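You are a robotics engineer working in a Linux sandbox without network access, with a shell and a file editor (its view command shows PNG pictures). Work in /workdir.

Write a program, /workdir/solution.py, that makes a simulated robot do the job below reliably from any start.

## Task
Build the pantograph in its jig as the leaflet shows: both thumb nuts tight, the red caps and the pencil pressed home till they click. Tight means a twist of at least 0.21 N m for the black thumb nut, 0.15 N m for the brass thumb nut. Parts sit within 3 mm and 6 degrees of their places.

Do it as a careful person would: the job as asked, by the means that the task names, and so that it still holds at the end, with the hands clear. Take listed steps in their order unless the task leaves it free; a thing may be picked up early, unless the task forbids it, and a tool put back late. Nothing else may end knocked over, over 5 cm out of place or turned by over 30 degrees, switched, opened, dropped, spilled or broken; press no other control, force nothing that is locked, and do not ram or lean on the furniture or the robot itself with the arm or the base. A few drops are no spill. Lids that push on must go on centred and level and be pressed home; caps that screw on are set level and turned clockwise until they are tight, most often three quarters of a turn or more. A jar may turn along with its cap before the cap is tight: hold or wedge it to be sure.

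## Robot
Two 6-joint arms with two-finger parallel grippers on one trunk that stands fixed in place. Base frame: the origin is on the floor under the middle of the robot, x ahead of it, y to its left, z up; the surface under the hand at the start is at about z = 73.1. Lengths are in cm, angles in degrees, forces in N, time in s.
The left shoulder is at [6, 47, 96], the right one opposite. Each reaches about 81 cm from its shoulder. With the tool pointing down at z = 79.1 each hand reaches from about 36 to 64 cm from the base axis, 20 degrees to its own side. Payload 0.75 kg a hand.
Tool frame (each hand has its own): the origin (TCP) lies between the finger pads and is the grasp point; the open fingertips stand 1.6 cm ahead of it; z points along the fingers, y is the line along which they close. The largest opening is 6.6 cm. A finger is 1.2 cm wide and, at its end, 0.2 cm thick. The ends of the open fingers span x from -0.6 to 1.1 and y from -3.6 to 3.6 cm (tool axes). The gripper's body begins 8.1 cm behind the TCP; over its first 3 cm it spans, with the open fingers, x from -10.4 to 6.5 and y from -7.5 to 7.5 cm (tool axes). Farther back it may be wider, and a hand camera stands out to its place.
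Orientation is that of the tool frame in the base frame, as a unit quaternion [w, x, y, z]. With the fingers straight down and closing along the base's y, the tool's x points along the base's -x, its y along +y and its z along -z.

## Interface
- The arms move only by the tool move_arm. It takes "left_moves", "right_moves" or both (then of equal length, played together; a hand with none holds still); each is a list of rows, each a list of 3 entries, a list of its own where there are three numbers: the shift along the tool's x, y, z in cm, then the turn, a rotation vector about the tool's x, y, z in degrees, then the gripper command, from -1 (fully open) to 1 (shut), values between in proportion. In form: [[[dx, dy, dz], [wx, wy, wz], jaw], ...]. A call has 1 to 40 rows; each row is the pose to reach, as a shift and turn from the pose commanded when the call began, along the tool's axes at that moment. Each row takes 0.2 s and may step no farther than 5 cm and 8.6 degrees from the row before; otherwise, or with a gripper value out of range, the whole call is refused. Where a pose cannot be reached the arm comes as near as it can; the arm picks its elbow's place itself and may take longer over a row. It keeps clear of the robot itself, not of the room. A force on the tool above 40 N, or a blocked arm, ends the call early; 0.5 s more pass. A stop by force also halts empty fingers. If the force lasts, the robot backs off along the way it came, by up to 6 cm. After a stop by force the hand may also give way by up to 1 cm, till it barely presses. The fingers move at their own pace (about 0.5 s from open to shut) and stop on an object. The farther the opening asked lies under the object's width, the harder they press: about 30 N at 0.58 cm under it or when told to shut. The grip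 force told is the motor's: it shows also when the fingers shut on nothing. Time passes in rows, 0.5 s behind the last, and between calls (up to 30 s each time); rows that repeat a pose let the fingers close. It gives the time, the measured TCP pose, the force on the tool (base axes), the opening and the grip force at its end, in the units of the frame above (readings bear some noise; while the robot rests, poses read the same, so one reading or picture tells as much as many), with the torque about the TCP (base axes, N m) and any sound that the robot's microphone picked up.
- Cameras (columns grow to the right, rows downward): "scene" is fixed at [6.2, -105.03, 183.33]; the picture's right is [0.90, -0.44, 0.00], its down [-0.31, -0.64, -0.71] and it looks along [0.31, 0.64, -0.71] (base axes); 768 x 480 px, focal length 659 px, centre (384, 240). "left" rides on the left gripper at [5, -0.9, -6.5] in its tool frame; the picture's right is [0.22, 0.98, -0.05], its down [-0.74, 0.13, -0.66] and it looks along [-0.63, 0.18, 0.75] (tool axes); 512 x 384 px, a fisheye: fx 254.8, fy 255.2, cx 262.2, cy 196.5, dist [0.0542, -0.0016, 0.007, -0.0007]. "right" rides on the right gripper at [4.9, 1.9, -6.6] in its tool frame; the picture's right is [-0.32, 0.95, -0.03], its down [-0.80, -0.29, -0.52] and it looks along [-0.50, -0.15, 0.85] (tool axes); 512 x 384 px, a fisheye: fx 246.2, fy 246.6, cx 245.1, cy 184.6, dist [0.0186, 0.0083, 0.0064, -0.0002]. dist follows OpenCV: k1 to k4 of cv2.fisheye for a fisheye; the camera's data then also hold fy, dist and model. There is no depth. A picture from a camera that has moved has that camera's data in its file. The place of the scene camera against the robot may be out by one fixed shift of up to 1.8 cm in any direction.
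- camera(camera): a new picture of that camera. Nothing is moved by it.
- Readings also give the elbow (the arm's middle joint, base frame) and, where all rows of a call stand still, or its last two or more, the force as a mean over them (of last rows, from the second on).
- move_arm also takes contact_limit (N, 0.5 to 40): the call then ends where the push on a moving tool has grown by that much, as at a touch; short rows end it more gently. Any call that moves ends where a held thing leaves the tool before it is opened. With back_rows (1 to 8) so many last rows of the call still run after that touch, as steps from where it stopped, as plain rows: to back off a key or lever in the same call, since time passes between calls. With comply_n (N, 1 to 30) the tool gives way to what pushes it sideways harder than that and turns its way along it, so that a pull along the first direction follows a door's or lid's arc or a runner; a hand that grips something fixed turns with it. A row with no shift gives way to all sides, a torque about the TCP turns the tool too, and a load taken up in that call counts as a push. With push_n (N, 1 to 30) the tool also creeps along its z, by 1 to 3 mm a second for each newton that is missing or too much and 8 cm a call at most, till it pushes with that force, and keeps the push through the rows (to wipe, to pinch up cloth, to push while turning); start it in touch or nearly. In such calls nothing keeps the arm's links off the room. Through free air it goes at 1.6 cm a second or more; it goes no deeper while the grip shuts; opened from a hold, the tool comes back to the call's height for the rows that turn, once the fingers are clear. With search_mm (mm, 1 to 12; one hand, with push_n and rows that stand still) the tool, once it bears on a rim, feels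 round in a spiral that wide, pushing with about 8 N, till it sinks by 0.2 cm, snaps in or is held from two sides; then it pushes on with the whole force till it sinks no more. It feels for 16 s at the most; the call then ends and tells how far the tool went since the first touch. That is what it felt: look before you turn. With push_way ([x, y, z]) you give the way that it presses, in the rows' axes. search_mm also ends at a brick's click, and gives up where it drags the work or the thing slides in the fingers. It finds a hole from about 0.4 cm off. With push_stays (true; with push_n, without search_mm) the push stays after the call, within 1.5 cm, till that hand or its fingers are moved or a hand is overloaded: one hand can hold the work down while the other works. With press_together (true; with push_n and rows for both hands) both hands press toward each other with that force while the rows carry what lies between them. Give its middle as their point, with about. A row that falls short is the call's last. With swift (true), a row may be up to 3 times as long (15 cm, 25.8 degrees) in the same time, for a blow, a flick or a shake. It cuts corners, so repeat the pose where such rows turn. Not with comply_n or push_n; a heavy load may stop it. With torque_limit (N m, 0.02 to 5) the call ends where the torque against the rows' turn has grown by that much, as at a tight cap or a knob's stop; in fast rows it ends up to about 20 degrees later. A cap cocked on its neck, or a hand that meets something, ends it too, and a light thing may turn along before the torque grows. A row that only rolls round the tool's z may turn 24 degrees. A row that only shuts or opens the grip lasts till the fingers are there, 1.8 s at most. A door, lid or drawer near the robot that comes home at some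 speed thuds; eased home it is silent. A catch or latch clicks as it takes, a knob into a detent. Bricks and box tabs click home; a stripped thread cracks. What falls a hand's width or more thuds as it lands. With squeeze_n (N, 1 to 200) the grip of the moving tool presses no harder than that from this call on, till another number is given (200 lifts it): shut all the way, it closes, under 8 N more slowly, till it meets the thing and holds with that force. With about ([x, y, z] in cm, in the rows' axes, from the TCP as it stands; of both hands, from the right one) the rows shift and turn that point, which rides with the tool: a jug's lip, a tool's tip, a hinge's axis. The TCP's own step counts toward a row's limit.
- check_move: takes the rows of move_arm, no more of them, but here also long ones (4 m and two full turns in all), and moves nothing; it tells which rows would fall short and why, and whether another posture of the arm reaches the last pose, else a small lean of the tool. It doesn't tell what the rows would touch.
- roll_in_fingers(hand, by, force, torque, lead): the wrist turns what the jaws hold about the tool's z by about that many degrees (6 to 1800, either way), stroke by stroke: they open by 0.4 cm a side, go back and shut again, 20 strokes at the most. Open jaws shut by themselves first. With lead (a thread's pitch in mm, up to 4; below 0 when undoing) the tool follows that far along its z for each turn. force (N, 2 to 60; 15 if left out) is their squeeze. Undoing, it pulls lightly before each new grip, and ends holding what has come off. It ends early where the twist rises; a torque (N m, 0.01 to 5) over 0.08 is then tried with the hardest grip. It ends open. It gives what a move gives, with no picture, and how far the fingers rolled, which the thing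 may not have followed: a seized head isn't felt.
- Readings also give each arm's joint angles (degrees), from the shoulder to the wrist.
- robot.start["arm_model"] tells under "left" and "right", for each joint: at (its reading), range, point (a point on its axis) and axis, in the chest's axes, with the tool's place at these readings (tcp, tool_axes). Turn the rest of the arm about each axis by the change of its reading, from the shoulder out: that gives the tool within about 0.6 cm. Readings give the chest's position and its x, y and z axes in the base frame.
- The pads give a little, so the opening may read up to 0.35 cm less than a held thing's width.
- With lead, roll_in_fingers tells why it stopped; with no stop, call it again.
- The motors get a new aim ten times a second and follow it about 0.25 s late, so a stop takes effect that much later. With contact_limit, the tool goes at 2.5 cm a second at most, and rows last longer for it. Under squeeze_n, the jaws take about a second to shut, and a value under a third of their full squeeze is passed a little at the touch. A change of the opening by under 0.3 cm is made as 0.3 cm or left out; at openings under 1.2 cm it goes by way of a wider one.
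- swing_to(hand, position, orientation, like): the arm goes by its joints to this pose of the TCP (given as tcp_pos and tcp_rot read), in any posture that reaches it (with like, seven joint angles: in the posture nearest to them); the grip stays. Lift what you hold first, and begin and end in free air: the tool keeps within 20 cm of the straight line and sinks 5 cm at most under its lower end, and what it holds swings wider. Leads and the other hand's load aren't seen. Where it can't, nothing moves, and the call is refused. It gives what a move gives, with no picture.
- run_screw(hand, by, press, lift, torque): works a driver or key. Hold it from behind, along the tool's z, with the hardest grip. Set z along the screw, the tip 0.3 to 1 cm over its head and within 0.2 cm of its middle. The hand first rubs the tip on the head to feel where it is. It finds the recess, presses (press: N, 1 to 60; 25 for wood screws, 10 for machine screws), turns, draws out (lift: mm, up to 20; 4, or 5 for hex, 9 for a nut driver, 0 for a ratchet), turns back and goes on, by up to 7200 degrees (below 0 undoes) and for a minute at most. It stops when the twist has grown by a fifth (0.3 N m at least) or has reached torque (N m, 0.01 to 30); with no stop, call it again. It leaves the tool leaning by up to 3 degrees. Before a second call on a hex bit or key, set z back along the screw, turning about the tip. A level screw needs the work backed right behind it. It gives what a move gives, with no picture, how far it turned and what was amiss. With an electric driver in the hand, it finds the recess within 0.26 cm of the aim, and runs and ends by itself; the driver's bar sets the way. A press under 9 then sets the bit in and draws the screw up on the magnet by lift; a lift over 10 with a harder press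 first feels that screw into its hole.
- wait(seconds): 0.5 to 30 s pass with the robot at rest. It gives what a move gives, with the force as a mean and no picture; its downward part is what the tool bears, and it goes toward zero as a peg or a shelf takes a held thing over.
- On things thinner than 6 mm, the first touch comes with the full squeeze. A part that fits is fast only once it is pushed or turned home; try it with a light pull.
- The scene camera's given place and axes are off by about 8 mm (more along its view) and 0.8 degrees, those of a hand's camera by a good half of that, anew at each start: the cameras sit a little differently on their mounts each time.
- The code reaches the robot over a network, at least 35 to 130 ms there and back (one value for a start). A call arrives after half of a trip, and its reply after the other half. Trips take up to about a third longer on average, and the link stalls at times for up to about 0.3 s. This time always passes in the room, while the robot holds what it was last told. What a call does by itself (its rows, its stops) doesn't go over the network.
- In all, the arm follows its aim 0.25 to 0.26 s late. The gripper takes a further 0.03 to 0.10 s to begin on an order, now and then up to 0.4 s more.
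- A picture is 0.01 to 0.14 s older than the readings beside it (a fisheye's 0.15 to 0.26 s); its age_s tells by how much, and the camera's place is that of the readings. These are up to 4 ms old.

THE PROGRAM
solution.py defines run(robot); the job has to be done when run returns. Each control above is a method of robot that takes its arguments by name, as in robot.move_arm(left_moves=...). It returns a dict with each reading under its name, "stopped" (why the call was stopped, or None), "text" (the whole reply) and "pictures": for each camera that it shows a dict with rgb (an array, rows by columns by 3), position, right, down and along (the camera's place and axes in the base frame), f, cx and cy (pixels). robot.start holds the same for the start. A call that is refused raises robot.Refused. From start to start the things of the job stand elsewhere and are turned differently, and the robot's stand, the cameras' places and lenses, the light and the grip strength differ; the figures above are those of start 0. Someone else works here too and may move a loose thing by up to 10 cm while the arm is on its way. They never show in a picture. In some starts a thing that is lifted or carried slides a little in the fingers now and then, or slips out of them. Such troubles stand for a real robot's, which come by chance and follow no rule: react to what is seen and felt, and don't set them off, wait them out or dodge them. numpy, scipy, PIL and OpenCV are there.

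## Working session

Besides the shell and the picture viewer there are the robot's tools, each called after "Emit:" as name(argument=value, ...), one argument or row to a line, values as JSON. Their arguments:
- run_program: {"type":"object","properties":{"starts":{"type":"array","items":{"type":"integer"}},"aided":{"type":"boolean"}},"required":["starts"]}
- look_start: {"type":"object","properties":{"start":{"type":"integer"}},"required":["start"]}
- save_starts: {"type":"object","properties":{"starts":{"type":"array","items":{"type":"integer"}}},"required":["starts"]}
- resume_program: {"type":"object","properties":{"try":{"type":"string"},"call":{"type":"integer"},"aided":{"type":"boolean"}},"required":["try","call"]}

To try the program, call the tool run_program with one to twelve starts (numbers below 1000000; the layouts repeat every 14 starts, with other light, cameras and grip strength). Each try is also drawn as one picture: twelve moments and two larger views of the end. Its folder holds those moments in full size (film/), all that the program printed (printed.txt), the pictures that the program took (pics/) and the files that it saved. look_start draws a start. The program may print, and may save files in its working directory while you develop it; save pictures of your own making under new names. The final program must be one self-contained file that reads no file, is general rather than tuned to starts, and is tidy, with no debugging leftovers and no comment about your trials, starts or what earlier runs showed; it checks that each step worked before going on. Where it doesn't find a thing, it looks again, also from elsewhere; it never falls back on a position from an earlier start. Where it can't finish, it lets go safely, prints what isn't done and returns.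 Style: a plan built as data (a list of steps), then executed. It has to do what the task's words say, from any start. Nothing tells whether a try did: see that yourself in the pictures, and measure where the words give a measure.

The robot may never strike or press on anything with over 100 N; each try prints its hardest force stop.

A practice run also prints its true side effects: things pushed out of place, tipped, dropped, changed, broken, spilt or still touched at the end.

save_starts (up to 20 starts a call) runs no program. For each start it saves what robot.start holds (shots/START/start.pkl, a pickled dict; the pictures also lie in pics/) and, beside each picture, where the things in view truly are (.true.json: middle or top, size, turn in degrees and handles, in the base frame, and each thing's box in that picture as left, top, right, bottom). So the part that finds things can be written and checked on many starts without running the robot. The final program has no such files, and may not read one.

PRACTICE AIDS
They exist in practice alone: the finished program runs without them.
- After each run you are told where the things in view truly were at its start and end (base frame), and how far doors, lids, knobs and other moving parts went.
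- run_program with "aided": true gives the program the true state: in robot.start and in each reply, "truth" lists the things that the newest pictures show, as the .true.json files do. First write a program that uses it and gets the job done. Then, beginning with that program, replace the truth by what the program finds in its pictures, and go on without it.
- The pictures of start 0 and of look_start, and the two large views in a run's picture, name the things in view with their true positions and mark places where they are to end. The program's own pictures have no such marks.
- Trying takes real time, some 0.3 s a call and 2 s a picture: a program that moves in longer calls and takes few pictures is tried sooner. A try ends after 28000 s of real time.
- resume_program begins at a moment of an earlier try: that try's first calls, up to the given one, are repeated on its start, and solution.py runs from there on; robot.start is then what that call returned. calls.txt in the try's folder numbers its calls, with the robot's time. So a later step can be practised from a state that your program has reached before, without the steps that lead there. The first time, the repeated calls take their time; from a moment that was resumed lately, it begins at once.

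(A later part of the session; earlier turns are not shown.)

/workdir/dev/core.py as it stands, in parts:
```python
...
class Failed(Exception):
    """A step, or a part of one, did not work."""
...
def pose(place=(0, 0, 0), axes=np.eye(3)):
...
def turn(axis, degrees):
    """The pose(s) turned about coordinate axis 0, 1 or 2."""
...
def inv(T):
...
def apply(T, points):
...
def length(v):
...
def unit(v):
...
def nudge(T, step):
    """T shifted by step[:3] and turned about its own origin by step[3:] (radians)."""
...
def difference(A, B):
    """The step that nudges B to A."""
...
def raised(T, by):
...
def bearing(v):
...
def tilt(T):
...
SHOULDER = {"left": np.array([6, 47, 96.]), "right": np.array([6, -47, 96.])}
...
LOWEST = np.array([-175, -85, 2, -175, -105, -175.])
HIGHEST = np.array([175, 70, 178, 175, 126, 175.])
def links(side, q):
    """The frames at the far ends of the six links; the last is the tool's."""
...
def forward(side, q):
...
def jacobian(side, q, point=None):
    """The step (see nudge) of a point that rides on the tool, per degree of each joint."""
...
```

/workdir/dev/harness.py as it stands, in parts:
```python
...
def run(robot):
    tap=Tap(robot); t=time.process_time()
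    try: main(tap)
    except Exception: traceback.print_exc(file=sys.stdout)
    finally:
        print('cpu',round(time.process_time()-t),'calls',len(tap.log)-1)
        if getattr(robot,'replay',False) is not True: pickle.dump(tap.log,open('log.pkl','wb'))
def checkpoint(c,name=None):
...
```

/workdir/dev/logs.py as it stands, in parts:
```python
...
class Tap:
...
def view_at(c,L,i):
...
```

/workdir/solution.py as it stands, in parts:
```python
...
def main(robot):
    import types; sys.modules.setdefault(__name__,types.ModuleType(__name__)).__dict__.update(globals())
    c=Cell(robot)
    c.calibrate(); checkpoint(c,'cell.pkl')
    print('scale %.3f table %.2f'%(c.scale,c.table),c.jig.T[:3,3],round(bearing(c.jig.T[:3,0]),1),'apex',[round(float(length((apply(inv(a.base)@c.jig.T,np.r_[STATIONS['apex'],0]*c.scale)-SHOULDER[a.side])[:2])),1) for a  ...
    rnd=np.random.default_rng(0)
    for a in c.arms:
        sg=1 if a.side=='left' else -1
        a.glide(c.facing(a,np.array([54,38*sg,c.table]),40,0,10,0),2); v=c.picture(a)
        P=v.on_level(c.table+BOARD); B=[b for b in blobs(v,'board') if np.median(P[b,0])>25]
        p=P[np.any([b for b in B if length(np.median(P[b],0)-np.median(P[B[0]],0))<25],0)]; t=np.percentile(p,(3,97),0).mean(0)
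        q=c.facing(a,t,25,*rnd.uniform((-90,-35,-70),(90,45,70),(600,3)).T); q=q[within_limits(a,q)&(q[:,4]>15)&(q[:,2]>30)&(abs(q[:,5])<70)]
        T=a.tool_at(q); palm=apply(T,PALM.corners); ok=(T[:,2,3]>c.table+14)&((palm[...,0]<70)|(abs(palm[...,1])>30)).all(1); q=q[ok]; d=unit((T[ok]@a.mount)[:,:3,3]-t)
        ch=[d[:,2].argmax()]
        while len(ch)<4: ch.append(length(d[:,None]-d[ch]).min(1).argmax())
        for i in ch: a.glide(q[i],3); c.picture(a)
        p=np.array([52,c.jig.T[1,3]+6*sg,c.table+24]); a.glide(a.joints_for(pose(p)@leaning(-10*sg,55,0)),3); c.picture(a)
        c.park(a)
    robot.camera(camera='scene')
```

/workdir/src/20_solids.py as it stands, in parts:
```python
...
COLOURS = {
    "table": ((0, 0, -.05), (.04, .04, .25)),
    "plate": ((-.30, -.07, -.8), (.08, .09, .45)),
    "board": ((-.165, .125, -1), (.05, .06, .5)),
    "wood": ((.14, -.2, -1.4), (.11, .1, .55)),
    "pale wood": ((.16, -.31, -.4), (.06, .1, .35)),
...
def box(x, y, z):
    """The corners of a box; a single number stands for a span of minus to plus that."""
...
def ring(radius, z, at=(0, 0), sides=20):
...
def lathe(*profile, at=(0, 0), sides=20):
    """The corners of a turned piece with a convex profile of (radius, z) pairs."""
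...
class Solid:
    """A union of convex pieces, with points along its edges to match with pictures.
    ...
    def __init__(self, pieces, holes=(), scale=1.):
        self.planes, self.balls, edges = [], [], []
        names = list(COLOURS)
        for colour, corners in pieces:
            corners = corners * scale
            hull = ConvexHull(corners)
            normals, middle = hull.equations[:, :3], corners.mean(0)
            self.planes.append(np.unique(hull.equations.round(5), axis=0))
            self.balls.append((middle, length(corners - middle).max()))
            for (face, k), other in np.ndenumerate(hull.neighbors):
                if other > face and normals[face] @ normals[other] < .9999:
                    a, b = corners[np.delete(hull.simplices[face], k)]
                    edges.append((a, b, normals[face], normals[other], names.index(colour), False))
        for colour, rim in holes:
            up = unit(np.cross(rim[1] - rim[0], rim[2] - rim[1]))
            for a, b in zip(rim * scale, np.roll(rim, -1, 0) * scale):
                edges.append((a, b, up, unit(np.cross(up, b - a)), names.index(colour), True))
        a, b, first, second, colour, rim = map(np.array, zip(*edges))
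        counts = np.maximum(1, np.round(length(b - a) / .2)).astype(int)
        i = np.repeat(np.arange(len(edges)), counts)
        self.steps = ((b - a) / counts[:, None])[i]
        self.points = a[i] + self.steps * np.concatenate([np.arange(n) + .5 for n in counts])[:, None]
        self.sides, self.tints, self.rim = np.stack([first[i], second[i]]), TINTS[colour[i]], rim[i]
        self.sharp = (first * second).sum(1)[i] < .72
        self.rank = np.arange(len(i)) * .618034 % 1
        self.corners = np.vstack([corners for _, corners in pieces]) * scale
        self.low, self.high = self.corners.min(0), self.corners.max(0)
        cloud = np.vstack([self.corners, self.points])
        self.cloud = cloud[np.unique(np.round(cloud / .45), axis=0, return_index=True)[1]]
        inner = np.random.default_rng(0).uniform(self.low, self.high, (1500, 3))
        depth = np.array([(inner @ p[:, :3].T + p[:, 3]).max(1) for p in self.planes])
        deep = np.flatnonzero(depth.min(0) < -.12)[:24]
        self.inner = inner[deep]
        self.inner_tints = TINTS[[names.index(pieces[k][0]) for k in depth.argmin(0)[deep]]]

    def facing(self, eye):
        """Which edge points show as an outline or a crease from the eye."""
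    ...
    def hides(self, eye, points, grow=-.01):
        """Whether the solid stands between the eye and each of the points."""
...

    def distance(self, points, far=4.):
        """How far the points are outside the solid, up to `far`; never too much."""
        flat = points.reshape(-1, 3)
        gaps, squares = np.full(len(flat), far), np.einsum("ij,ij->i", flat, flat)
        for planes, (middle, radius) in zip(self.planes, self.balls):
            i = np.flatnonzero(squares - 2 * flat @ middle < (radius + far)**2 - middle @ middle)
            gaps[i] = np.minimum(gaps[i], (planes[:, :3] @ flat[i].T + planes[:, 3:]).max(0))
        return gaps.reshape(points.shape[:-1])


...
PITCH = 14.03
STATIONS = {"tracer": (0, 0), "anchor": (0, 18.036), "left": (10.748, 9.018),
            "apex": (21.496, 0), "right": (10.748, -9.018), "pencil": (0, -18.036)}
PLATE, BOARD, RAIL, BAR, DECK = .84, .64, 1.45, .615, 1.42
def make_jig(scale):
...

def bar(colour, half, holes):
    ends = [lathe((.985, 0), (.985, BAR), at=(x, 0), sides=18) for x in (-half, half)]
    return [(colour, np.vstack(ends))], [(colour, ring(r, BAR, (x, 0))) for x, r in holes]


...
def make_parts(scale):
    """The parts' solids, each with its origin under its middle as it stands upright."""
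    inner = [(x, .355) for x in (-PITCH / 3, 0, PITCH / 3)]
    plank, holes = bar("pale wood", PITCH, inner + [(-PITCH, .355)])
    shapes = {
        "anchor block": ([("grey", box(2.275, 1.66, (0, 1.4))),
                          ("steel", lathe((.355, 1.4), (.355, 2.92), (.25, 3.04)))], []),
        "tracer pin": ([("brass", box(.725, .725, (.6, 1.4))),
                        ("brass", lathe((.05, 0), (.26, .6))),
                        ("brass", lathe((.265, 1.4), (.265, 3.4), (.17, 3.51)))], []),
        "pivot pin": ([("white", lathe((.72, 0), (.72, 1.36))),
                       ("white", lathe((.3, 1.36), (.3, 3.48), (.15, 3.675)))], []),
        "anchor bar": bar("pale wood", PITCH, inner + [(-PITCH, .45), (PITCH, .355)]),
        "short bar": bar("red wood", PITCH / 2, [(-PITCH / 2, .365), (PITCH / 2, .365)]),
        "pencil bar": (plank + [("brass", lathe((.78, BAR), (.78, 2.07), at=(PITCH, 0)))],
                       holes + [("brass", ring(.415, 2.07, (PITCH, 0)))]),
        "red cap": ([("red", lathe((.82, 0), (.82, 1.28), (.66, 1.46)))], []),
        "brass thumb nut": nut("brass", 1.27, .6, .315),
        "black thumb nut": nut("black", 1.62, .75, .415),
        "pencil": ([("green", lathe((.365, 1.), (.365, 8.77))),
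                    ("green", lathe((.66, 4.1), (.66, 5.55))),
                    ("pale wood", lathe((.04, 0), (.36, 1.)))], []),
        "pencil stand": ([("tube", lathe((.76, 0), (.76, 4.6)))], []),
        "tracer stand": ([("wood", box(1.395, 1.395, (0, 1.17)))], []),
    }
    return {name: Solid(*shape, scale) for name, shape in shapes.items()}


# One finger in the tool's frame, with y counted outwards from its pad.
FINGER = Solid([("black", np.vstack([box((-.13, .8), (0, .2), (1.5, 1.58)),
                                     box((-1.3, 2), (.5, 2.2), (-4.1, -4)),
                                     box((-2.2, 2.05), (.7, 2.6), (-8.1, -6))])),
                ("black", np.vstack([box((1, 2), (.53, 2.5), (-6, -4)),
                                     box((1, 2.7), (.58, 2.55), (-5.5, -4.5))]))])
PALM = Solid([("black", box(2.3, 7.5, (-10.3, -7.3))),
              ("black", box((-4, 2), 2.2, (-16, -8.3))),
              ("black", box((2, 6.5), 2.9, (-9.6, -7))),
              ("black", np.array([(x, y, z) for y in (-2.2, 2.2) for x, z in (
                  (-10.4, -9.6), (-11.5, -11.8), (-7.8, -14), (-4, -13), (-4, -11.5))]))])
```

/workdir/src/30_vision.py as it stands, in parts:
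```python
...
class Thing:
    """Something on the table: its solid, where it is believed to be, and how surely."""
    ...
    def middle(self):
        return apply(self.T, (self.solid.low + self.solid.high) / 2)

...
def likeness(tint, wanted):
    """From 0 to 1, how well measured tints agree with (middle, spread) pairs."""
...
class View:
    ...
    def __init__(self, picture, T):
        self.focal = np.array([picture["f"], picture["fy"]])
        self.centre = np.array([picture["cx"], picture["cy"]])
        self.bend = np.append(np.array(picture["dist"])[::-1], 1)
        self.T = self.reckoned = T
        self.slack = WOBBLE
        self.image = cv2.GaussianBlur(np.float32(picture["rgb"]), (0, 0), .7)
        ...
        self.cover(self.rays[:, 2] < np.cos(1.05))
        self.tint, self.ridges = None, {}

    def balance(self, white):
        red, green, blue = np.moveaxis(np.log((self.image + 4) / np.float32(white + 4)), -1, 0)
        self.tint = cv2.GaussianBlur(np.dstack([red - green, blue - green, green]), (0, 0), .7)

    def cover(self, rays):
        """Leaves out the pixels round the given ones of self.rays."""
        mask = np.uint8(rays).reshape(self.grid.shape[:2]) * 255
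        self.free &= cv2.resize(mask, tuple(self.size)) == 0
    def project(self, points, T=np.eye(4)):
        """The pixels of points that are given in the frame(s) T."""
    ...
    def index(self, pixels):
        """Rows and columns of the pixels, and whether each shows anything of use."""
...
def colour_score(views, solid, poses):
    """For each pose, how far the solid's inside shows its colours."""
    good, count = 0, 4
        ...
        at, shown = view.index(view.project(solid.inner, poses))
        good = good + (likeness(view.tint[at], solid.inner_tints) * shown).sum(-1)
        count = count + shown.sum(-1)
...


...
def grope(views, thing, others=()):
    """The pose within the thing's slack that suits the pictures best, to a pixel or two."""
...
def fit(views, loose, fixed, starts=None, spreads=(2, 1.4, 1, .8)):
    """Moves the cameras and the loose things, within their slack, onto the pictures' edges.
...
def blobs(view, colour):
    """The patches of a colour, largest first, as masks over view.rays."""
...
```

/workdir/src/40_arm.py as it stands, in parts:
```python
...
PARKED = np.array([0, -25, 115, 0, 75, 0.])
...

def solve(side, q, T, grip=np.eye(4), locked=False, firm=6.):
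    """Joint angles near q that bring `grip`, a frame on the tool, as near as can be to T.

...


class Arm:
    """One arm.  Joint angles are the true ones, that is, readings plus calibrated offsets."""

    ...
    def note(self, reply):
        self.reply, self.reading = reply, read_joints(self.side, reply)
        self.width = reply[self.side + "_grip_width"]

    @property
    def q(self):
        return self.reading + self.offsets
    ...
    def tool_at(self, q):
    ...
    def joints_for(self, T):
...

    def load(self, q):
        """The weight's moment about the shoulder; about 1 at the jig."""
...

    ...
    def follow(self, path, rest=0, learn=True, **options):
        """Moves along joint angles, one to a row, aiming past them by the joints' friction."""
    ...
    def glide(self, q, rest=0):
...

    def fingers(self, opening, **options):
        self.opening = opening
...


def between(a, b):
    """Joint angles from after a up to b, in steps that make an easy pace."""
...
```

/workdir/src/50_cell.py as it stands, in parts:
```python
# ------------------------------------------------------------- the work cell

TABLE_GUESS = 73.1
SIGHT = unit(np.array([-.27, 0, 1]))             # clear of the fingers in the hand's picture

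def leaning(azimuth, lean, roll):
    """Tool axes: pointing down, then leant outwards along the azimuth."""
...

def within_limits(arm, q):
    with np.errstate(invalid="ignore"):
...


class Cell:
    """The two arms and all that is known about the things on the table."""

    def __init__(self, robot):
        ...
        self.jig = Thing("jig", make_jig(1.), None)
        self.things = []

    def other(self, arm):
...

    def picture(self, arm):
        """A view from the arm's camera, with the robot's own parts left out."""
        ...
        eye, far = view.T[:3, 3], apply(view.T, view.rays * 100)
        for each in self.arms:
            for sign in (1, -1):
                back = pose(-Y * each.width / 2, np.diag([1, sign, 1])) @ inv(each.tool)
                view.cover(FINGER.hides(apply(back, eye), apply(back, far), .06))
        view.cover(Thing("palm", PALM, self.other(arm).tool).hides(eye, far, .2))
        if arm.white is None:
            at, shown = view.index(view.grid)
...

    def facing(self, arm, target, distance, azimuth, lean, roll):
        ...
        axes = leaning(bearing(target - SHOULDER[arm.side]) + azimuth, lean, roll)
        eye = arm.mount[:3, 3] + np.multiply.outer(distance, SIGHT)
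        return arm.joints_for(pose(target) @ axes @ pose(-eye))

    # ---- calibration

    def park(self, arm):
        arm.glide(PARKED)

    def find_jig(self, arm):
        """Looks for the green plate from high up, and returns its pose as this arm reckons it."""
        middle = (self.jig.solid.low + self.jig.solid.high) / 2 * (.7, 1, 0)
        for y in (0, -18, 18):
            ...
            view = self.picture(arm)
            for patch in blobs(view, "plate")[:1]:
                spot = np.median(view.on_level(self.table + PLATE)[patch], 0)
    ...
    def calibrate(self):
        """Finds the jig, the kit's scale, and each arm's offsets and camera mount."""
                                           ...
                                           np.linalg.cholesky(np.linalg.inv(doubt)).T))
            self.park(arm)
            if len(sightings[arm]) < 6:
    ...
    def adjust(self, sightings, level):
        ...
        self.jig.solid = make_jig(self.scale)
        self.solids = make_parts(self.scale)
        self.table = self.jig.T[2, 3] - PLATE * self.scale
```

View /workdir/tmp/a.png

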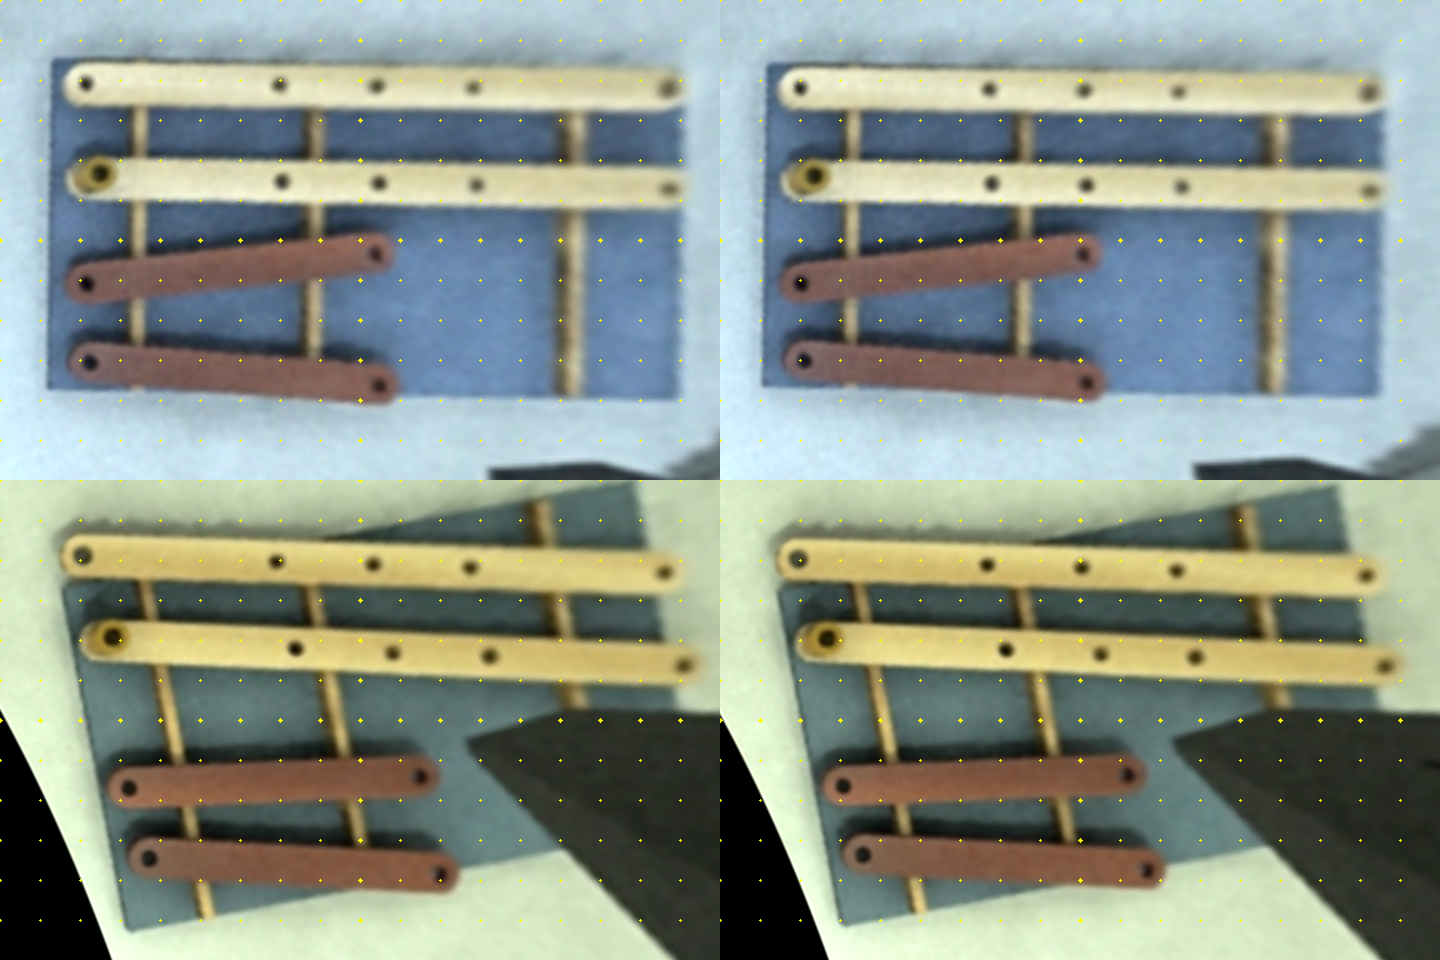

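```bash
cd /workdir && python3 - <<'E'
s=open('src/20_solids.py').read()
s=s.replace('''        self.planes, self.balls, edges = [], [], []
''','''        self.planes, self.balls, edges, volumes = [], [], [], []
''').replace('''            self.balls.append((middle, length(corners - middle).max()))
''','''            self.balls.append((middle, length(corners - middle).max()))
            volumes.append(hull.volume)
''').replace('''        self.low, self.high = self.corners.min(0), self.corners.max(0)
''','''        self.low, self.high = self.corners.min(0), self.corners.max(0)
        self.middle, self.radius = (self.low + self.high) / 2, length(self.high - self.low) / 2
        self.balance = np.average([middle for middle, _ in self.balls], 0, volumes)
''').replace("deep = np.flatnonzero(depth.min(0) < -.12)[:24]","deep = np.flatnonzero(depth.min(0) < -.1)[:32]").replace("def distance(self, points, far=4.):","def distance(self, points, far=3.):")
i=s.index('def bar(colour'); j=s.index('# One finger')
s=s[:i]+'''# A place to hold a part: the point between the pads, the width there, the bearings of the tool's x
# in the part's frame, how far the fingertips may reach past the point, and what speaks against it.
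Hold = namedtuple("Hold", "point width bearings depths cost")
PITCHES = np.r_[-180:-30:15, -30:70:5, 70:110:10, 120:180:15]
FINGERTIP = np.array([.3, 0, 1.58])
ROUND = 24


class Part(Solid):
    """A solid that is handled: its symmetry about z, the ways it can lie, and its grasps."""

    def __init__(self, pieces, holes, symmetry, holds, scale):
        super().__init__(pieces, holes, scale)
        self.symmetry, self.spins = symmetry, turn(2, np.arange(symmetry) * 360 / symmetry)
        self.stances = self.find_stances()
        if holds:
            point, width, angle, depth, self.pitches, cost = map(np.array, zip(*(
                (hold.point, hold.width, *choice, hold.cost) for hold in holds
                for choice in itertools.product(hold.bearings, hold.depths, PITCHES))))
            self.grasps = (pose(point * scale) @ turn(2, angle) @ turn(1, 180 - self.pitches)
                           @ pose(np.outer(depth, Z) - FINGERTIP))
            self.widths, self.costs = width * scale, cost + 12 * np.maximum(0, .5 - depth)

    def find_stances(self):
        """Its poses at rest on the level z = 0, the upright one first."""
        planes = np.unique(ConvexHull(self.corners).equations.round(4), axis=0)
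        normals, levels = planes[:, :3], planes[:, 3]
        feet = self.balance - normals * (normals @ self.balance + levels)[:, None]
        downs, stances = [-Z], [np.eye(4)]
        for k in np.flatnonzero((feet @ normals.T + levels).max(1) < 2e-3):
            if (apply(self.spins, normals[k]) @ np.array(downs).T).max() < .98:
                downs.append(normals[k])
                T = turn(1, np.degrees(np.arccos(-normals[k, 2]))) @ turn(2, -bearing(normals[k]))
                stances.append(pose(-apply(T, self.middle) * (1, 1, 0) - levels[k] * Z) @ T)
        return stances

    def headings(self, stance, step):
        """The stance, turned about the vertical in all ways that differ."""
        period = 360 / self.symmetry if abs(stance[2, 2]) > .999 else 360
        return turn(2, np.arange(0, 1 if period < 20 else period, step)) @ stance


def bar(colour, half, holes, offsets):
    ends = [lathe((.985, 0), (.985, BAR), at=(x, 0), sides=18) for x in (-half, half)]
    rims = [(colour, ring(radius, BAR, (x, 0))) for x, radius in holes]
    holds = [Hold((x, 0, BAR / 2), 1.97, (0, 180), (.1, .55), abs(x) / 2) for x in offsets]
    return [(colour, np.vstack(ends))], rims, 2 if half < PITCH else 1, holds


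def nut(colour, radius, hub, bore):
    return ([(colour, lathe((radius, .48), (radius, 1.56))), (colour, lathe((hub, 0), (hub, .48)))],
            [(colour, ring(bore, 1.56)), (colour, ring(bore, 0)[::-1])],
            ROUND, [axial(1.02, 2 * radius, (.25, .6))])


def axial(z, width, depths, cost=0, bearings=(0,)):
    return Hold((0, 0, z), width, bearings, depths, cost)


# The parts that come in a stand: its shape, and how high they sit in it.
STANDS = {"pencil": (("tube", lathe((.76, 0), (.76, 4.6))), .48),
          "tracer pin": (("wood", box(1.395, 1.395, (0, 1.17))), .05)}


def make_parts(scale):
    """The parts, each with its origin under its middle as it stands upright."""
    inner = [(x, .355) for x in (-PITCH / 3, 0, PITCH / 3)]
    plank, rims, _, holds = bar("pale wood", PITCH, inner + [(-PITCH, .355)], range(-6, 10, 3))
    shapes = {
        "anchor block": ([("grey", box(2.275, 1.66, (0, 1.4))),
                          ("steel", lathe((.355, 1.4), (.355, 2.92), (.25, 3.04)))], [], 2,
                         [axial(2.5, .71, (.3, .65), 0, range(0, 180, 30)),
                          axial(1.3, 3.32, (.45,), 0), axial(1.3, 4.55, (.45,), 1, (90,))]),
        "tracer pin": ([("brass", box(.725, .725, (.6, 1.4))), ("brass", lathe((.05, 0), (.26, .6))),
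                        ("brass", lathe((.265, 1.4), (.265, 3.4), (.17, 3.51)))], [], 4,
                       [axial(2.7, .53, (.3, .9), 0, range(0, 90, 15))]),
        "pivot pin": ([("white", lathe((.72, 0), (.72, 1.36))),
                       ("white", lathe((.3, 1.36), (.3, 3.48), (.15, 3.675)))], [], ROUND,
                      [axial(2.6, .6, (.4, .9)), axial(3.2, .6, (.2, .4), 1)]),
        "anchor bar": bar("pale wood", PITCH, inner + [(-PITCH, .45), (PITCH, .355)], range(-6, 7, 3)),
        "short bar": bar("red wood", PITCH / 2, [(-PITCH / 2, .365), (PITCH / 2, .365)], (-3, 0, 3)),
        "pencil bar": (plank + [("brass", lathe((.78, BAR), (.78, 2.07), at=(PITCH, 0)))],
                       rims + [("brass", ring(.415, 2.07, (PITCH, 0)))], 1, holds),
        "red cap": ([("red", lathe((.82, 0), (.82, 1.28), (.66, 1.46)))], [("red", ring(.33, 0)[::-1])],
                    ROUND, [axial(.95, 1.64, (.6,)), axial(.7, 1.64, (.4,)),
                            axial(1.15, 1.64, (-.2, 0, .2), 1)]),
        "brass thumb nut": nut("brass", 1.27, .6, .315),
        "black thumb nut": nut("black", 1.62, .75, .415),
        "pencil": ([("green", lathe((.365, 1.), (.365, 8.77))), ("green", lathe((.66, 4.1), (.66, 5.55))),
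                    ("pale wood", lathe((.04, 0), (.36, 1.)))], [], ROUND,
                   [axial(6.7, .73, (.9,)), axial(4.9, 1.32, (.35,), 1)]),
    }
    for name, (stand, height) in STANDS.items():
        pieces, _, symmetry, _ = shapes[name]
        shapes[name + " stand"] = [stand], [], symmetry, []
        shapes[name + " in stand"] = [stand] + [(c, p + height * Z) for c, p in pieces], [], symmetry, []
    return {name: Part(*shape, scale) for name, shape in shapes.items()}


'''+s[j:]
s=s.replace("box((-4, 2), 2.2, (-16, -8.3))","box((-4, 2), 2.2, (-20, -8.3))")
s=s.rstrip('\n')+'''
LOWER_ARM = Solid([("black", box(3, 4, (-30, 2)))])
PLATFORM = Solid([("black", box((10, 19.5), 65, (70, 84)))])
LEAFLET = Solid([("white", np.vstack([box((3.5, 14), 20, (0, 1)), box((9, 14), 20, (27, 28))]))])


'''
open('src/20_solids.py','w').write(s)

s=open('src/40_arm.py').read()
i=s.index('def solve'); j=s.index('class Arm')
s=s[:i]+'''def solve(side, q, T, grip=np.eye(4), locked=False):
    """Joint angles near q that bring `grip`, a frame on the tool, as near as can be to T.

    With `locked` the shoulder keeps still, and the tool pitches as it must to make up for that.
    """
    start, q = q, np.array(q, float)
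    hinge = turn(2, q[0])[:3, 1] * locked
    weight = np.eye(6)
    weight[3:, 3:] = 6 * np.eye(3) - 5.2 * np.outer(hinge, hinge)
    drag = np.array([.003, 30 if locked else .003, .003, .015, .003, .003])**2
    for _ in range(8):
        now = forward(side, q) @ grip
        J, gap = weight @ jacobian(side, q, now[:3, 3]), weight @ difference(T, now)
        step = np.linalg.solve(J.T @ J + np.diag(drag + .004 * length(gap[:3])),
                               J.T @ gap + drag * (start - q))
        q += step
        if np.abs(step).max() < .01:
            break
    return q


'''+s[j:]
s=s.replace('''    def load(self, q):''','''    def reaches(self, q):
        readings = q - self.offsets
        return ((readings > LOWEST + 3) & (readings < HIGHEST - (3, 0, 3, 3, 3, 3))).all(-1)

    def bodies(self, q, width):
        """The solids of the arm's far end, fingers first, with their poses at the joint angles."""
        frames = links(self.side, q)
        tool = self.base @ frames[5]
        jaws = [pose(sign * Y * width / 2, np.diag([1, sign, 1])) for sign in (1, -1)]
        return [(FINGER, tool @ jaw) for jaw in jaws] + [(PALM, tool), (LOWER_ARM, self.base @ frames[3])]

    def climb(self, q, height):
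        """Joint angles from q on that take the tool straight up."""
        T, path, count = self.tool_at(q), [q], int(np.ceil(height / 2))
        for k in range(count):
            path.append(self.near(path[-1], raised(T, height * ((k + 1) / count)**1.3)))
        return path

    def load(self, q):''')
s=s.replace('''        self.width = reply[self.side + "_grip_width"]
''','''        self.width = reply[self.side + "_grip_width"]
        if self.held:
            self.held.T = self.tool @ self.grip
''')
s=s.replace('''    def fingers(self, opening''','''    def creep(self, T, grip, pace=.4, **options):
        """Takes `grip` straight to T while its friction holds the shoulder; returns the aimed angles."""
        start, path = self.tool @ grip, [self.q]
        gap = difference(T, start)
        count = int(max(length(gap[:3]) / pace, length(gap[3:]) / .1)) + 1
        for k in range(count):
            path.append(self.near(path[-1], nudge(start, gap * (k + 1) / count), grip=grip, locked=True))
        self.follow(path[1:], **options)
        return path[-1]

    def settle(self, T, grip, across, upright=.12, tries=6, points=np.zeros((1, 3))):
        """Creeps through free air till the points of `grip` are that near to their places."""
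        for _ in range(tries):
            miss = self.creep(T, grip) - self.q
            self.trim += np.clip(.35 * miss, -.15, .15) * (1, 0, 1, 1, 1, 1)
            gaps = apply(self.tool @ grip, points) - apply(T, points)
            if length(gaps[:, :2]).max() < across and abs(gaps[:, 2].mean()) < upright:
                return True
        return False

    def fingers(self, opening''')
open('src/40_arm.py','w').write(s)

s=open('src/30_vision.py').read()
s=s.replace("return apply(self.T, (self.solid.low + self.solid.high) / 2)","return apply(self.T, self.solid.middle)")
s=s.replace('''        self.tint, self.ridges = None, {}
''','''        self.tint, self.odd, self.ridges = None, None, {}
''').replace('''blue - green, green]), (0, 0), .7)
''','''blue - green, green]), (0, 0), .7)
        ground = cv2.resize(cv2.medianBlur(np.uint8(self.image[::4, ::4]), 31), tuple(self.size))
        contrast = length(np.log((self.image + 4) / (np.float32(ground) + 4)))
        self.odd = .2 + .8 * np.minimum(contrast / .25, 1)**2
''').replace("likeness(view.tint[at], solid.inner_tints) * shown)","likeness(view.tint[at], solid.inner_tints) * view.odd[at] * shown)")
open('src/30_vision.py','w').write(s)

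s=open('src/50_cell.py').read()
s=s.replace("SIGHT = unit(np.array([-.27, 0, 1]))             # clear of the fingers in the hand's picture","SIGHT = unit(np.array([0, -.27, 1]))             # in a hand's picture, clear of the fingers")
i=s.index('def within_limits'); j=s.index('class Cell')
s=s[:i]+s[j:]
s=s.replace("within_limits(arm, q)","arm.reaches(q)")
s=s.replace("np.multiply.outer(distance, SIGHT)","np.multiply.outer(distance, arm.mount[:3, :3] @ SIGHT)")
s=s.replace('''        for each in self.arms:
            for sign in (1, -1):
                back = pose(-Y * each.width / 2, np.diag([1, sign, 1])) @ inv(each.tool)
                view.cover(FINGER.hides(apply(back, eye), apply(back, far), .06))
        view.cover(Thing("palm", PALM, self.other(arm).tool).hides(eye, far, .2))
''','''        for limb in self.limbs(arm)[:2] + self.limbs(self.other(arm)):
            view.cover(limb.hides(eye, far, .06))
''').replace('''    def picture(self, arm):''','''    def limbs(self, arm):
        return [Thing("limb", *body) for body in arm.bodies(arm.q, arm.width)]

    def picture(self, arm):''').replace("(self.jig.solid.low + self.jig.solid.high) / 2 * (.7, 1, 0)","self.jig.solid.middle * (.7, 1, 0)")
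s=s.replace('''        self.things = []
''','').replace('''        self.solids = make_parts(self.scale)
''','').replace('''class Cell:
    """The two arms and all that is known about the things on the table."""''','''class Rig:
    """The two arms and their cameras, calibrated against the jig."""''').replace("# ------------------------------------------------------------- the work cell","# ------------------------------------------------------------- calibration").replace("    # ---- calibration\n\n","")
s=s.replace('''    def park(self, arm):
        arm.glide(PARKED)

''','').replace("self.park(arm)","arm.glide(PARKED)").replace('blobs(view, "plate")[:1]','blobs(view, "plate")[:1]')
open('src/50_rig.py','w').write(s)
import os; os.remove('src/50_cell.py')
E
cat > src/60_cell.py <<'E'
# --------------------------------------------------- moving about, and finding

KIT = {"right": ["red cap"] * 3 + ["pencil", "brass thumb nut", "tracer pin", "anchor block",
                                   "black thumb nut"] + ["pivot pin"] * 3,
       "left": ["pencil bar", "anchor bar", "short bar", "short bar"]}
AMPLE = 3.                               # clearances are not told apart beyond this


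def resting(across, yaw, height=.04, tip=.01):
    """The slack of a thing that lies on a level top."""
    return np.diag([across, across, height, tip, tip, yaw])


class Cell(Rig):
    """All that is known about the things on the table, and how to get round among them."""

    def __init__(self, robot):
        super().__init__(robot)
        self.parts, self.trays, self.stands, self.walls = [], {}, {}, []
        self.random = np.random.default_rng(0)

    def things(self, *skip):
        """What stands on the table at a known place."""
        every = [self.jig, *self.trays.values(), *self.stands.values(), *self.parts]
        return [thing for thing in every if thing.T is not None and thing not in skip]

    def around(self, thing, *skip):
        """What might hide a part of the thing."""
        return [other for other in self.things(thing, *skip) if other not in self.trays.values()
                and length(other.middle - thing.middle) < other.solid.radius + thing.solid.radius + 5]

    def ground(self, spots):
        """The points of the table, the trays or the jig's plate at the given x and y."""
        spots = np.c_[spots[:, :2], np.full(len(spots), self.table + .1)]
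        level = np.full(len(spots), self.table)
        for slab in [self.jig, *self.trays.values()]:
            planes = slab.solid.planes[0]
            on = (apply(inv(slab.T), spots) @ planes[:, :3].T + planes[:, 3]).max(1) < 0
            level[on] = slab.T[2, 3]
        return np.c_[spots[:, :2], level]

    # ---- keeping clear

    def gaps(self, bodies, things):
        """For each pose of the (solid, poses) bodies, their distance from the table and the things."""
        gaps = np.full(len(bodies[0][1]), AMPLE)
        clouds = [apply(thing.T, thing.solid.cloud) for thing in things]
        for solid, poses in bodies:
            corners = apply(poses, solid.corners)
            low, high = corners.min(1) - AMPLE, corners.max(1) + AMPLE
            gaps = np.minimum(gaps, corners[..., 2].min(1) - self.table)
            for thing, cloud in zip(things, clouds):
                near = np.flatnonzero((gaps > 0) & ((low < cloud.max(0)) & (high > cloud.min(0))).all(1))
                for i in np.array_split(near, len(near) // 200 + 1) if len(near) else ():
                    first = thing.solid.distance(apply(inv(thing.T), corners[i])).min(1)
                    close = cloud[((cloud > low[i].min(0)) & (cloud < high[i].max(0))).all(1)]
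                    second = solid.distance(apply(inv(poses[i]), close)).min(1, initial=AMPLE)
                    gaps[i] = np.minimum(gaps[i], np.minimum(first, second))
        return gaps

    def clearance(self, arm, q, things):
        """How far the arm and its load keep from the things at each row of joint angles."""
        bodies = arm.bodies(q, max(arm.width, arm.opening))
        if arm.held:
            bodies.append((arm.held.solid, arm.tool_at(q) @ arm.grip))
        return self.gaps(bodies, things)

    def obstacles(self, arm):
        return self.things(arm.held) + self.walls + self.limbs(self.other(arm))

    def way_to(self, arm, q):
        """Joint angles that go up, across at the least height that is clear, and down to q."""
        ends = np.array([arm.q, q])
        heights = arm.tool_at(ends)[:, 2, 3]
        for level in heights.min() + np.array([0, 2.5, 5, 8, 12, 17, 24]):
            up, down = (arm.climb(end, max(level - z, least))
                        for end, z, least in zip(ends, heights, (0, 1.5)))
            across = between(up[-1], down[-1])
            if self.clearance(arm, np.array([up[-1], *across]), self.obstacles(arm)).min() > 2:
                return [*up[1:], *across, *down[-2::-1]]
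        return None

    def travel(self, arm, q, rest=1):
        path = self.way_to(arm, q)
        if path is None and not self.parked(self.other(arm)) and q is not PARKED:
            self.park(self.other(arm))
            path = self.way_to(arm, q)
        if path is None:
            raise Failed(f"the {arm.side} arm finds no clear way")
        arm.trim[:] = 0
        if not arm.follow(path, rest):
            raise Failed(f"the {arm.side} arm was stopped on its way: {arm.reply['stopped']}")

    def parked(self, arm):
        return np.abs(arm.q - PARKED)[:3].max() < 6

    def park(self, arm):
        if not self.parked(arm):
            self.travel(arm, PARKED, rest=0)

    # ---- looking

    def viewpoint(self, arm, points, distance, views=(), floor=0., skip=()):
        """A clear posture that shows the points, from elsewhere than the given views."""
        target = points.mean(0)
        q = self.facing(arm, target, *self.random.uniform(
            (distance, -80, -25, -100), (distance + 12, 80, 70, 100), (1500, 4)).T)
        q = q[arm.reaches(q) & (q[:, 4] > 8) & (q[:, 2] > 28) & (np.abs(q[:, 5]) < 120)]
        tools = arm.tool_at(q)
        eyes = (tools @ arm.mount)[:, :3, 3]
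        worth = distance / length(eyes - target) - np.abs(q - arm.q).max(1) / 600
        if views:
            taken = unit(np.array([view.T[:3, 3] for view in views]) - target)
            worth += length(np.cross(unit(eyes - target)[:, None], taken)).min(1)
        lowest = np.minimum(apply(tools, PALM.corners)[..., 2].min(1), tools[:, 2, 3] - 2)
        order = [i for i in np.argsort(-worth) if lowest[i] > self.table + floor]
        blockers = [thing for thing in self.things(*skip) + self.limbs(self.other(arm))
                    if length(thing.middle - target) < thing.solid.radius + 12]
        best, most = None, -np.inf
        for first in range(0, len(order), 40):
            batch = np.array(order[first:first + 40])
            if worth[batch[0]] < most + .25:
                break
            for i in batch[self.clearance(arm, q[batch], self.obstacles(arm)) > 2.6]:
                hidden = np.any([thing.hides(eyes[i], points) for thing in blockers], 0).mean()
                if worth[i] - 1.5 * hidden > most:
                    best, most = q[i], worth[i] - 1.5 * hidden
        if best is None:
            raise Failed(f"the {arm.side} hand finds no place to look from")
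        return best

    def look(self, arm, points, distance, count, views=(), **how):
        """The given views and so many new ones."""
        views = list(views)
        for _ in range(count):
            self.travel(arm, self.viewpoint(arm, points, distance, views, **how), rest=2)
            views.append(self.picture(arm))
        return views

    def confirm(self, views, thing, *skip):
        """Fits the thing within its slack; if the views don't bear that out, leaves it as it was."""
        before, others = thing.T, self.around(thing, *skip)
        fit(views, [thing], others, [grope(views, thing, others)])
        if thing.match > .55 and thing.seen > 12:
            return True
        thing.T = before
        return False

    def find_tray(self, views, side):
        """Outlines the blue tray that the views show, with the rails that run across it."""
        grid = np.stack(np.meshgrid(np.arange(20, 100, .25), np.arange(-80, 80, .25)), -1)
        spots = np.c_[grid.reshape(-1, 2), np.full(grid.size // 2, self.table + BOARD * self.scale)]
        blue, count = 0, 1e-6
        for view in views:
            at, shown = view.index(view.project(spots))
            blue, count = blue + shown * (likeness(view.tint[at], COLOURS["board"]) > .4), count + shown
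        blue = (blue / count > .5) & (self.jig.solid.distance(apply(inv(self.jig.T), spots)) > .5)
        blue &= (spots[:, 1] > self.jig.T[1, 3]) == (side == "left")
        mask = cv2.morphologyEx(np.uint8(blue).reshape(grid.shape[:2]), cv2.MORPH_OPEN, np.ones((4, 4)))
        _, labels = cv2.connectedComponents(cv2.dilate(mask, np.ones((15, 15))))
        sizes = np.bincount(labels[mask > 0], minlength=1)
        if sizes.max() < 500:
            return None
        inside = grid[(labels == sizes.argmax()) & (mask > 0)]
        middle, (long, wide), angle = cv2.minAreaRect(np.float32(inside))
        if long < wide:
            long, wide, angle = wide, long, angle + 90
        T = pose((*middle, spots[0, 2])) @ turn(2, angle)
        pieces = [("board", box(long / 2, wide / 2, (-BOARD * self.scale, 0)))]
        filled, stops = np.histogram((inside - middle) @ T[:2, 0], np.arange(1.5 - long / 2, long / 2 - 1.5, .3))
        if side == "left":
            ends = stops[np.flatnonzero(np.diff(np.r_[0, filled < .3 * np.median(filled), 0]))]
            pieces += [("tube", box(span, wide / 2, (0, (RAIL - BOARD) * self.scale)))
                       for span in ends.reshape(-1, 2)]
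        self.trays[side] = Thing("tray", Solid(pieces), T)
        return self.trays[side]

    def candidates(self, views, solid, stances, centre, reach, count):
        """The poses round the centre at which the views show most of the solid's colours."""
        step = .3 if solid.radius < 6 else .6
        offsets = np.stack(np.meshgrid(*[np.arange(-reach, reach, step)] * 2), -1).reshape(-1, 2)
        spots = self.ground(centre[:2] + offsets[length(offsets) < reach])
        found = []
        for stance in stances:
            tops, shows = spots + apply(stance, solid.balance)[2] * Z, 0
            for view in views:
                at, shown = view.index(view.project(tops))
                tints = np.unique(solid.inner_tints, axis=0)[:, None]
                shows = shows + likeness(view.tint[at], tints).max(0) * view.odd[at] * shown
            for thing in self.things(self.jig, *self.trays.values()):
                shows *= thing.solid.distance(apply(inv(thing.T), tops)) > .15
            places = pose(spots[np.argsort(-shows)[:700]])
            for heading in solid.headings(stance, min(20, 45 / solid.radius)):
                found += zip(colour_score(views, solid, places @ heading), places @ heading)
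        scores, poses = map(np.array, zip(*found))
        marks = apply(poses, np.array([solid.middle, solid.middle + Z, solid.balance]))
        chosen = []
        while len(chosen) < count and scores.max() > .12:
            k = scores.argmax()
            chosen.append(poses[k])
            scores[length(marks - marks[k]).max(1) < max(.8, solid.radius / 6)] = 0
        return chosen

    def search(self, views, part, centre, reach, upright=False):
        """Seeks a part round the centre, in any of the ways it can lie; returns whether it is found."""
        solid = part.solid
        stances = solid.stances[:1] if upright else solid.stances
        if part.name.endswith("bar"):
            railed = [raised(T, (RAIL - BOARD) * self.scale) for T in stances]
            stances = railed if upright else railed + stances
        guises = [(solid, stances)]
        if part.name in STANDS and part.name not in self.stands:
            guises = [(self.solids[part.name + " in stand"], [np.eye(4)])]
        best, most = None, 0
        for solid, stances in guises:
            for T in self.candidates(views, solid, stances, centre, reach, 2 + 2 * len(stances)):
                for spin in (0, 180) if solid.symmetry == 1 else (0,):
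                    trial = Thing(part.name, solid, T @ turn(2, spin))
                    trial.slack = resting(.25, .5 / solid.radius, .08)
                    trial.slack[:2, :2] = turn(2, bearing(T[:3, 0]))[:2, :2] * (.2 + solid.radius / 15, .25)
                    for view in views:
                        view.T = view.reckoned
                    if self.confirm(views, trial):
                        worth = trial.match + .3 * colour_score(views, solid, trial.T)
                        if worth > most:
                            best, most = trial, worth
                if most > 1:
                    break
        if best is None:
            return False
        part.T, part.match = best.T, best.match
        if best.solid is not part.solid:
            self.stands[part.name] = Thing("stand", self.solids[part.name + " stand"], best.T)
            part.T = raised(best.T, STANDS[part.name][1] * self.scale)
        return True

    def survey(self):
        """Finds the two trays and every part on them."""
        self.solids = make_parts(self.scale)
        apex = self.jig.T @ pose(np.append(STATIONS["apex"], -PLATE) * self.scale)
        self.walls = [Thing("platform", PLATFORM, np.eye(4)), Thing("leaflet", LEAFLET, pose(apex[:3, 3]))]
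        for arm in self.arms:
            parts = [Thing(name, self.solids[name], None) for name in KIT[arm.side]]
            self.parts += parts
            for x, y in ((54, 38), (42, 48), (66, 30)):
                centre = np.array([x, y * np.sign(SHOULDER[arm.side][1]), self.table])
                self.travel(arm, self.facing(arm, centre, 40, 0, 15, 0), rest=2)
                views = [self.picture(arm)]
                for count in (2, 2, 0):
                    tray = self.find_tray(views, arm.side)
                    if tray:
                        centre = tray.T[:3, 3]
                        views = self.look(arm, centre[None] + 2 * Z, 24, count, views, floor=13)
                if tray and all([self.search(views, part, centre, 19, upright=x == 54)
                                 for part in parts if part.T is None]):
                    break
            self.park(arm)


E
cat > dev/x8.py <<'E'
def main(robot):
    c=Cell(robot)
    c.calibrate(); checkpoint(c,'cal.pkl')
    print('scale %.3f table %.2f'%(c.scale,c.table),'apex',[round(float(length((apply(inv(a.base)@c.jig.T,np.r_[STATIONS['apex'],0]*c.scale)-SHOULDER[a.side])[:2])),1) for a in c.arms])
    c.search=lambda *a,**k: True
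    c.survey(); del c.search; checkpoint(c,'cell.pkl')
    a=c.arms[0]
    p=np.array([54,c.jig.T[1,3]+4,c.table+22]); c.travel(a,a.joints_for(pose(p)@leaning(-10,68,0)),3); c.picture(a)
E
python3 - <<'E'
s=open('/workdir/dev/harness.py').read()
s=s.replace("    tap=Tap(robot);","    import types; sys.modules.setdefault(__name__,types.ModuleType(__name__)).__dict__.update(globals())\n    tap=Tap(robot);")
open('/workdir/dev/harness.py','w').write(s)
E
dev/mk.sh dev/x8.py; cd dev; cat > t1.py <<'E'
from logs import *
n,c0,L=load('017_start0')
c=Cell.__new__(Cell); c.__dict__.update(c0.__dict__); del c.__dict__['things']; c.parts,c.trays,c.stands=[],{},{}; c.random=np.random.default_rng(0); c.jig.solid=make_jig(c.scale)
t=time.time(); c.solids=make_parts(c.scale); print('parts',time.time()-t)
for k,s in c.solids.items(): print(k,[round(float(tilt(T))) for T in s.stances],len(getattr(s,'grasps',[])),len(s.cloud),len(s.inner))
apex = c.jig.T @ pose(np.append(STATIONS["apex"], -PLATE) * c.scale)
c.walls = [Thing("platform", PLATFORM, np.eye(4)), Thing("leaflet", LEAFLET, pose(apex[:3, 3]))]
for a in c.arms:
    V=views(c,L,n,a.side)[:5]; t=time.time(); tr=c.find_tray(V,a.side); print(tr.T[:3,3],tr.solid.high,len(tr.solid.planes),time.time()-t)
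    view_at(c,L,n+2); t=time.time(); q=c.viewpoint(a,tr.T[None,:3,3]+2*Z,24,V[:1],floor=13); print(q,time.time()-t); t=time.time(); print(len(c.way_to(a,q)),time.time()-t)
    for name in KIT[a.side]:
        p=Thing(name,c.solids[name],None); c.parts.append(p); t=time.time()
        ok=c.search(V,p,tr.T[:3,3],19,True); print(name,ok and (p.middle,round(bearing(p.T[:3,0])),round(p.match,2)),round(time.time()-t,1))
E
python3 t1.py
```

```text
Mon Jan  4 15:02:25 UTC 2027
parts 0.0667109489440918
anchor block [0, 90, 141, 147, 147, 90, 131, 180] 532 121 32
tracer pin [0, 90, 103, 42, 180] 456 72 32
pivot pin [0, 90, 180] 152 78 32
anchor bar [0, 90, 90, 180, 90, 90] 760 333 32
short bar [0, 90, 90, 180] 456 184 32
pencil bar [0, 90, 177, 90, 90, 90] 912 389 32
red cap [0, 90, 180] 190 72 32
brass thumb nut [0, 90, 36, 180] 76 84 32
black thumb nut [0, 90, 180] 76 132 32
pencil [0, 90, 180] 76 175 32
pencil stand [0, 90, 180] 0 192 32
pencil in stand [0, 90, 180] 0 323 32
tracer pin stand [0, 90, 180] 0 56 32
tracer pin in stand [0, 90, 116, 180] 0 128 32
[59.58 28.3  73.78] [14.98  9.03  0.84] 4 0.16144180297851562
[-37.29  37.72  69.66  22.9   66.38 -91.48] 0.010155200958251953
15 0.0035986900329589844
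pencil bar (array([60.33, 30.53, 75.56]), 147, np.float64(0.85)) 2.7
anchor bar (array([61.7 , 34.84, 74.82]), -32, np.float64(0.86)) 2.5
short bar (array([52.01, 27.87, 74.79]), 152, np.float64(0.83)) 0.8
short bar (array([50.77, 23.77, 74.81]), 147, np.float64(0.77)) 1.2
[ 47.82 -47.43  73.78] [11.6   9.04  0.  ] 1 0.1200094223022461
[-35.52  24.93  99.25  37.74  76.98 -91.21] 0.015395641326904297
17 0.003954172134399414
red cap (array([ 46.54, -39.57,  74.43]), -5, np.float64(0.69)) 0.6
red cap (array([ 44.78, -47.66,  74.44]), -17, np.float64(0.71)) 0.4
red cap (array([ 42.06, -54.35,  74.42]), 8, np.float64(0.7)) 0.5
pencil (array([ 54.93, -56.21,  78.66]), -8, np.float64(0.68)) 0.5
brass thumb nut (array([ 48.52, -46.13,  74.44]), -4, np.float64(0.82)) 0.1
tracer pin (array([ 48.16, -54.5 ,  75.52]), 76, np.float64(0.66)) 0.7
anchor block False 0.8
black thumb nut (array([ 54.83, -49.47,  74.47]), 1, np.float64(0.78)) 0.2
pivot pin False 0.6
pivot pin False 0.6
pivot pin False 0.7
```

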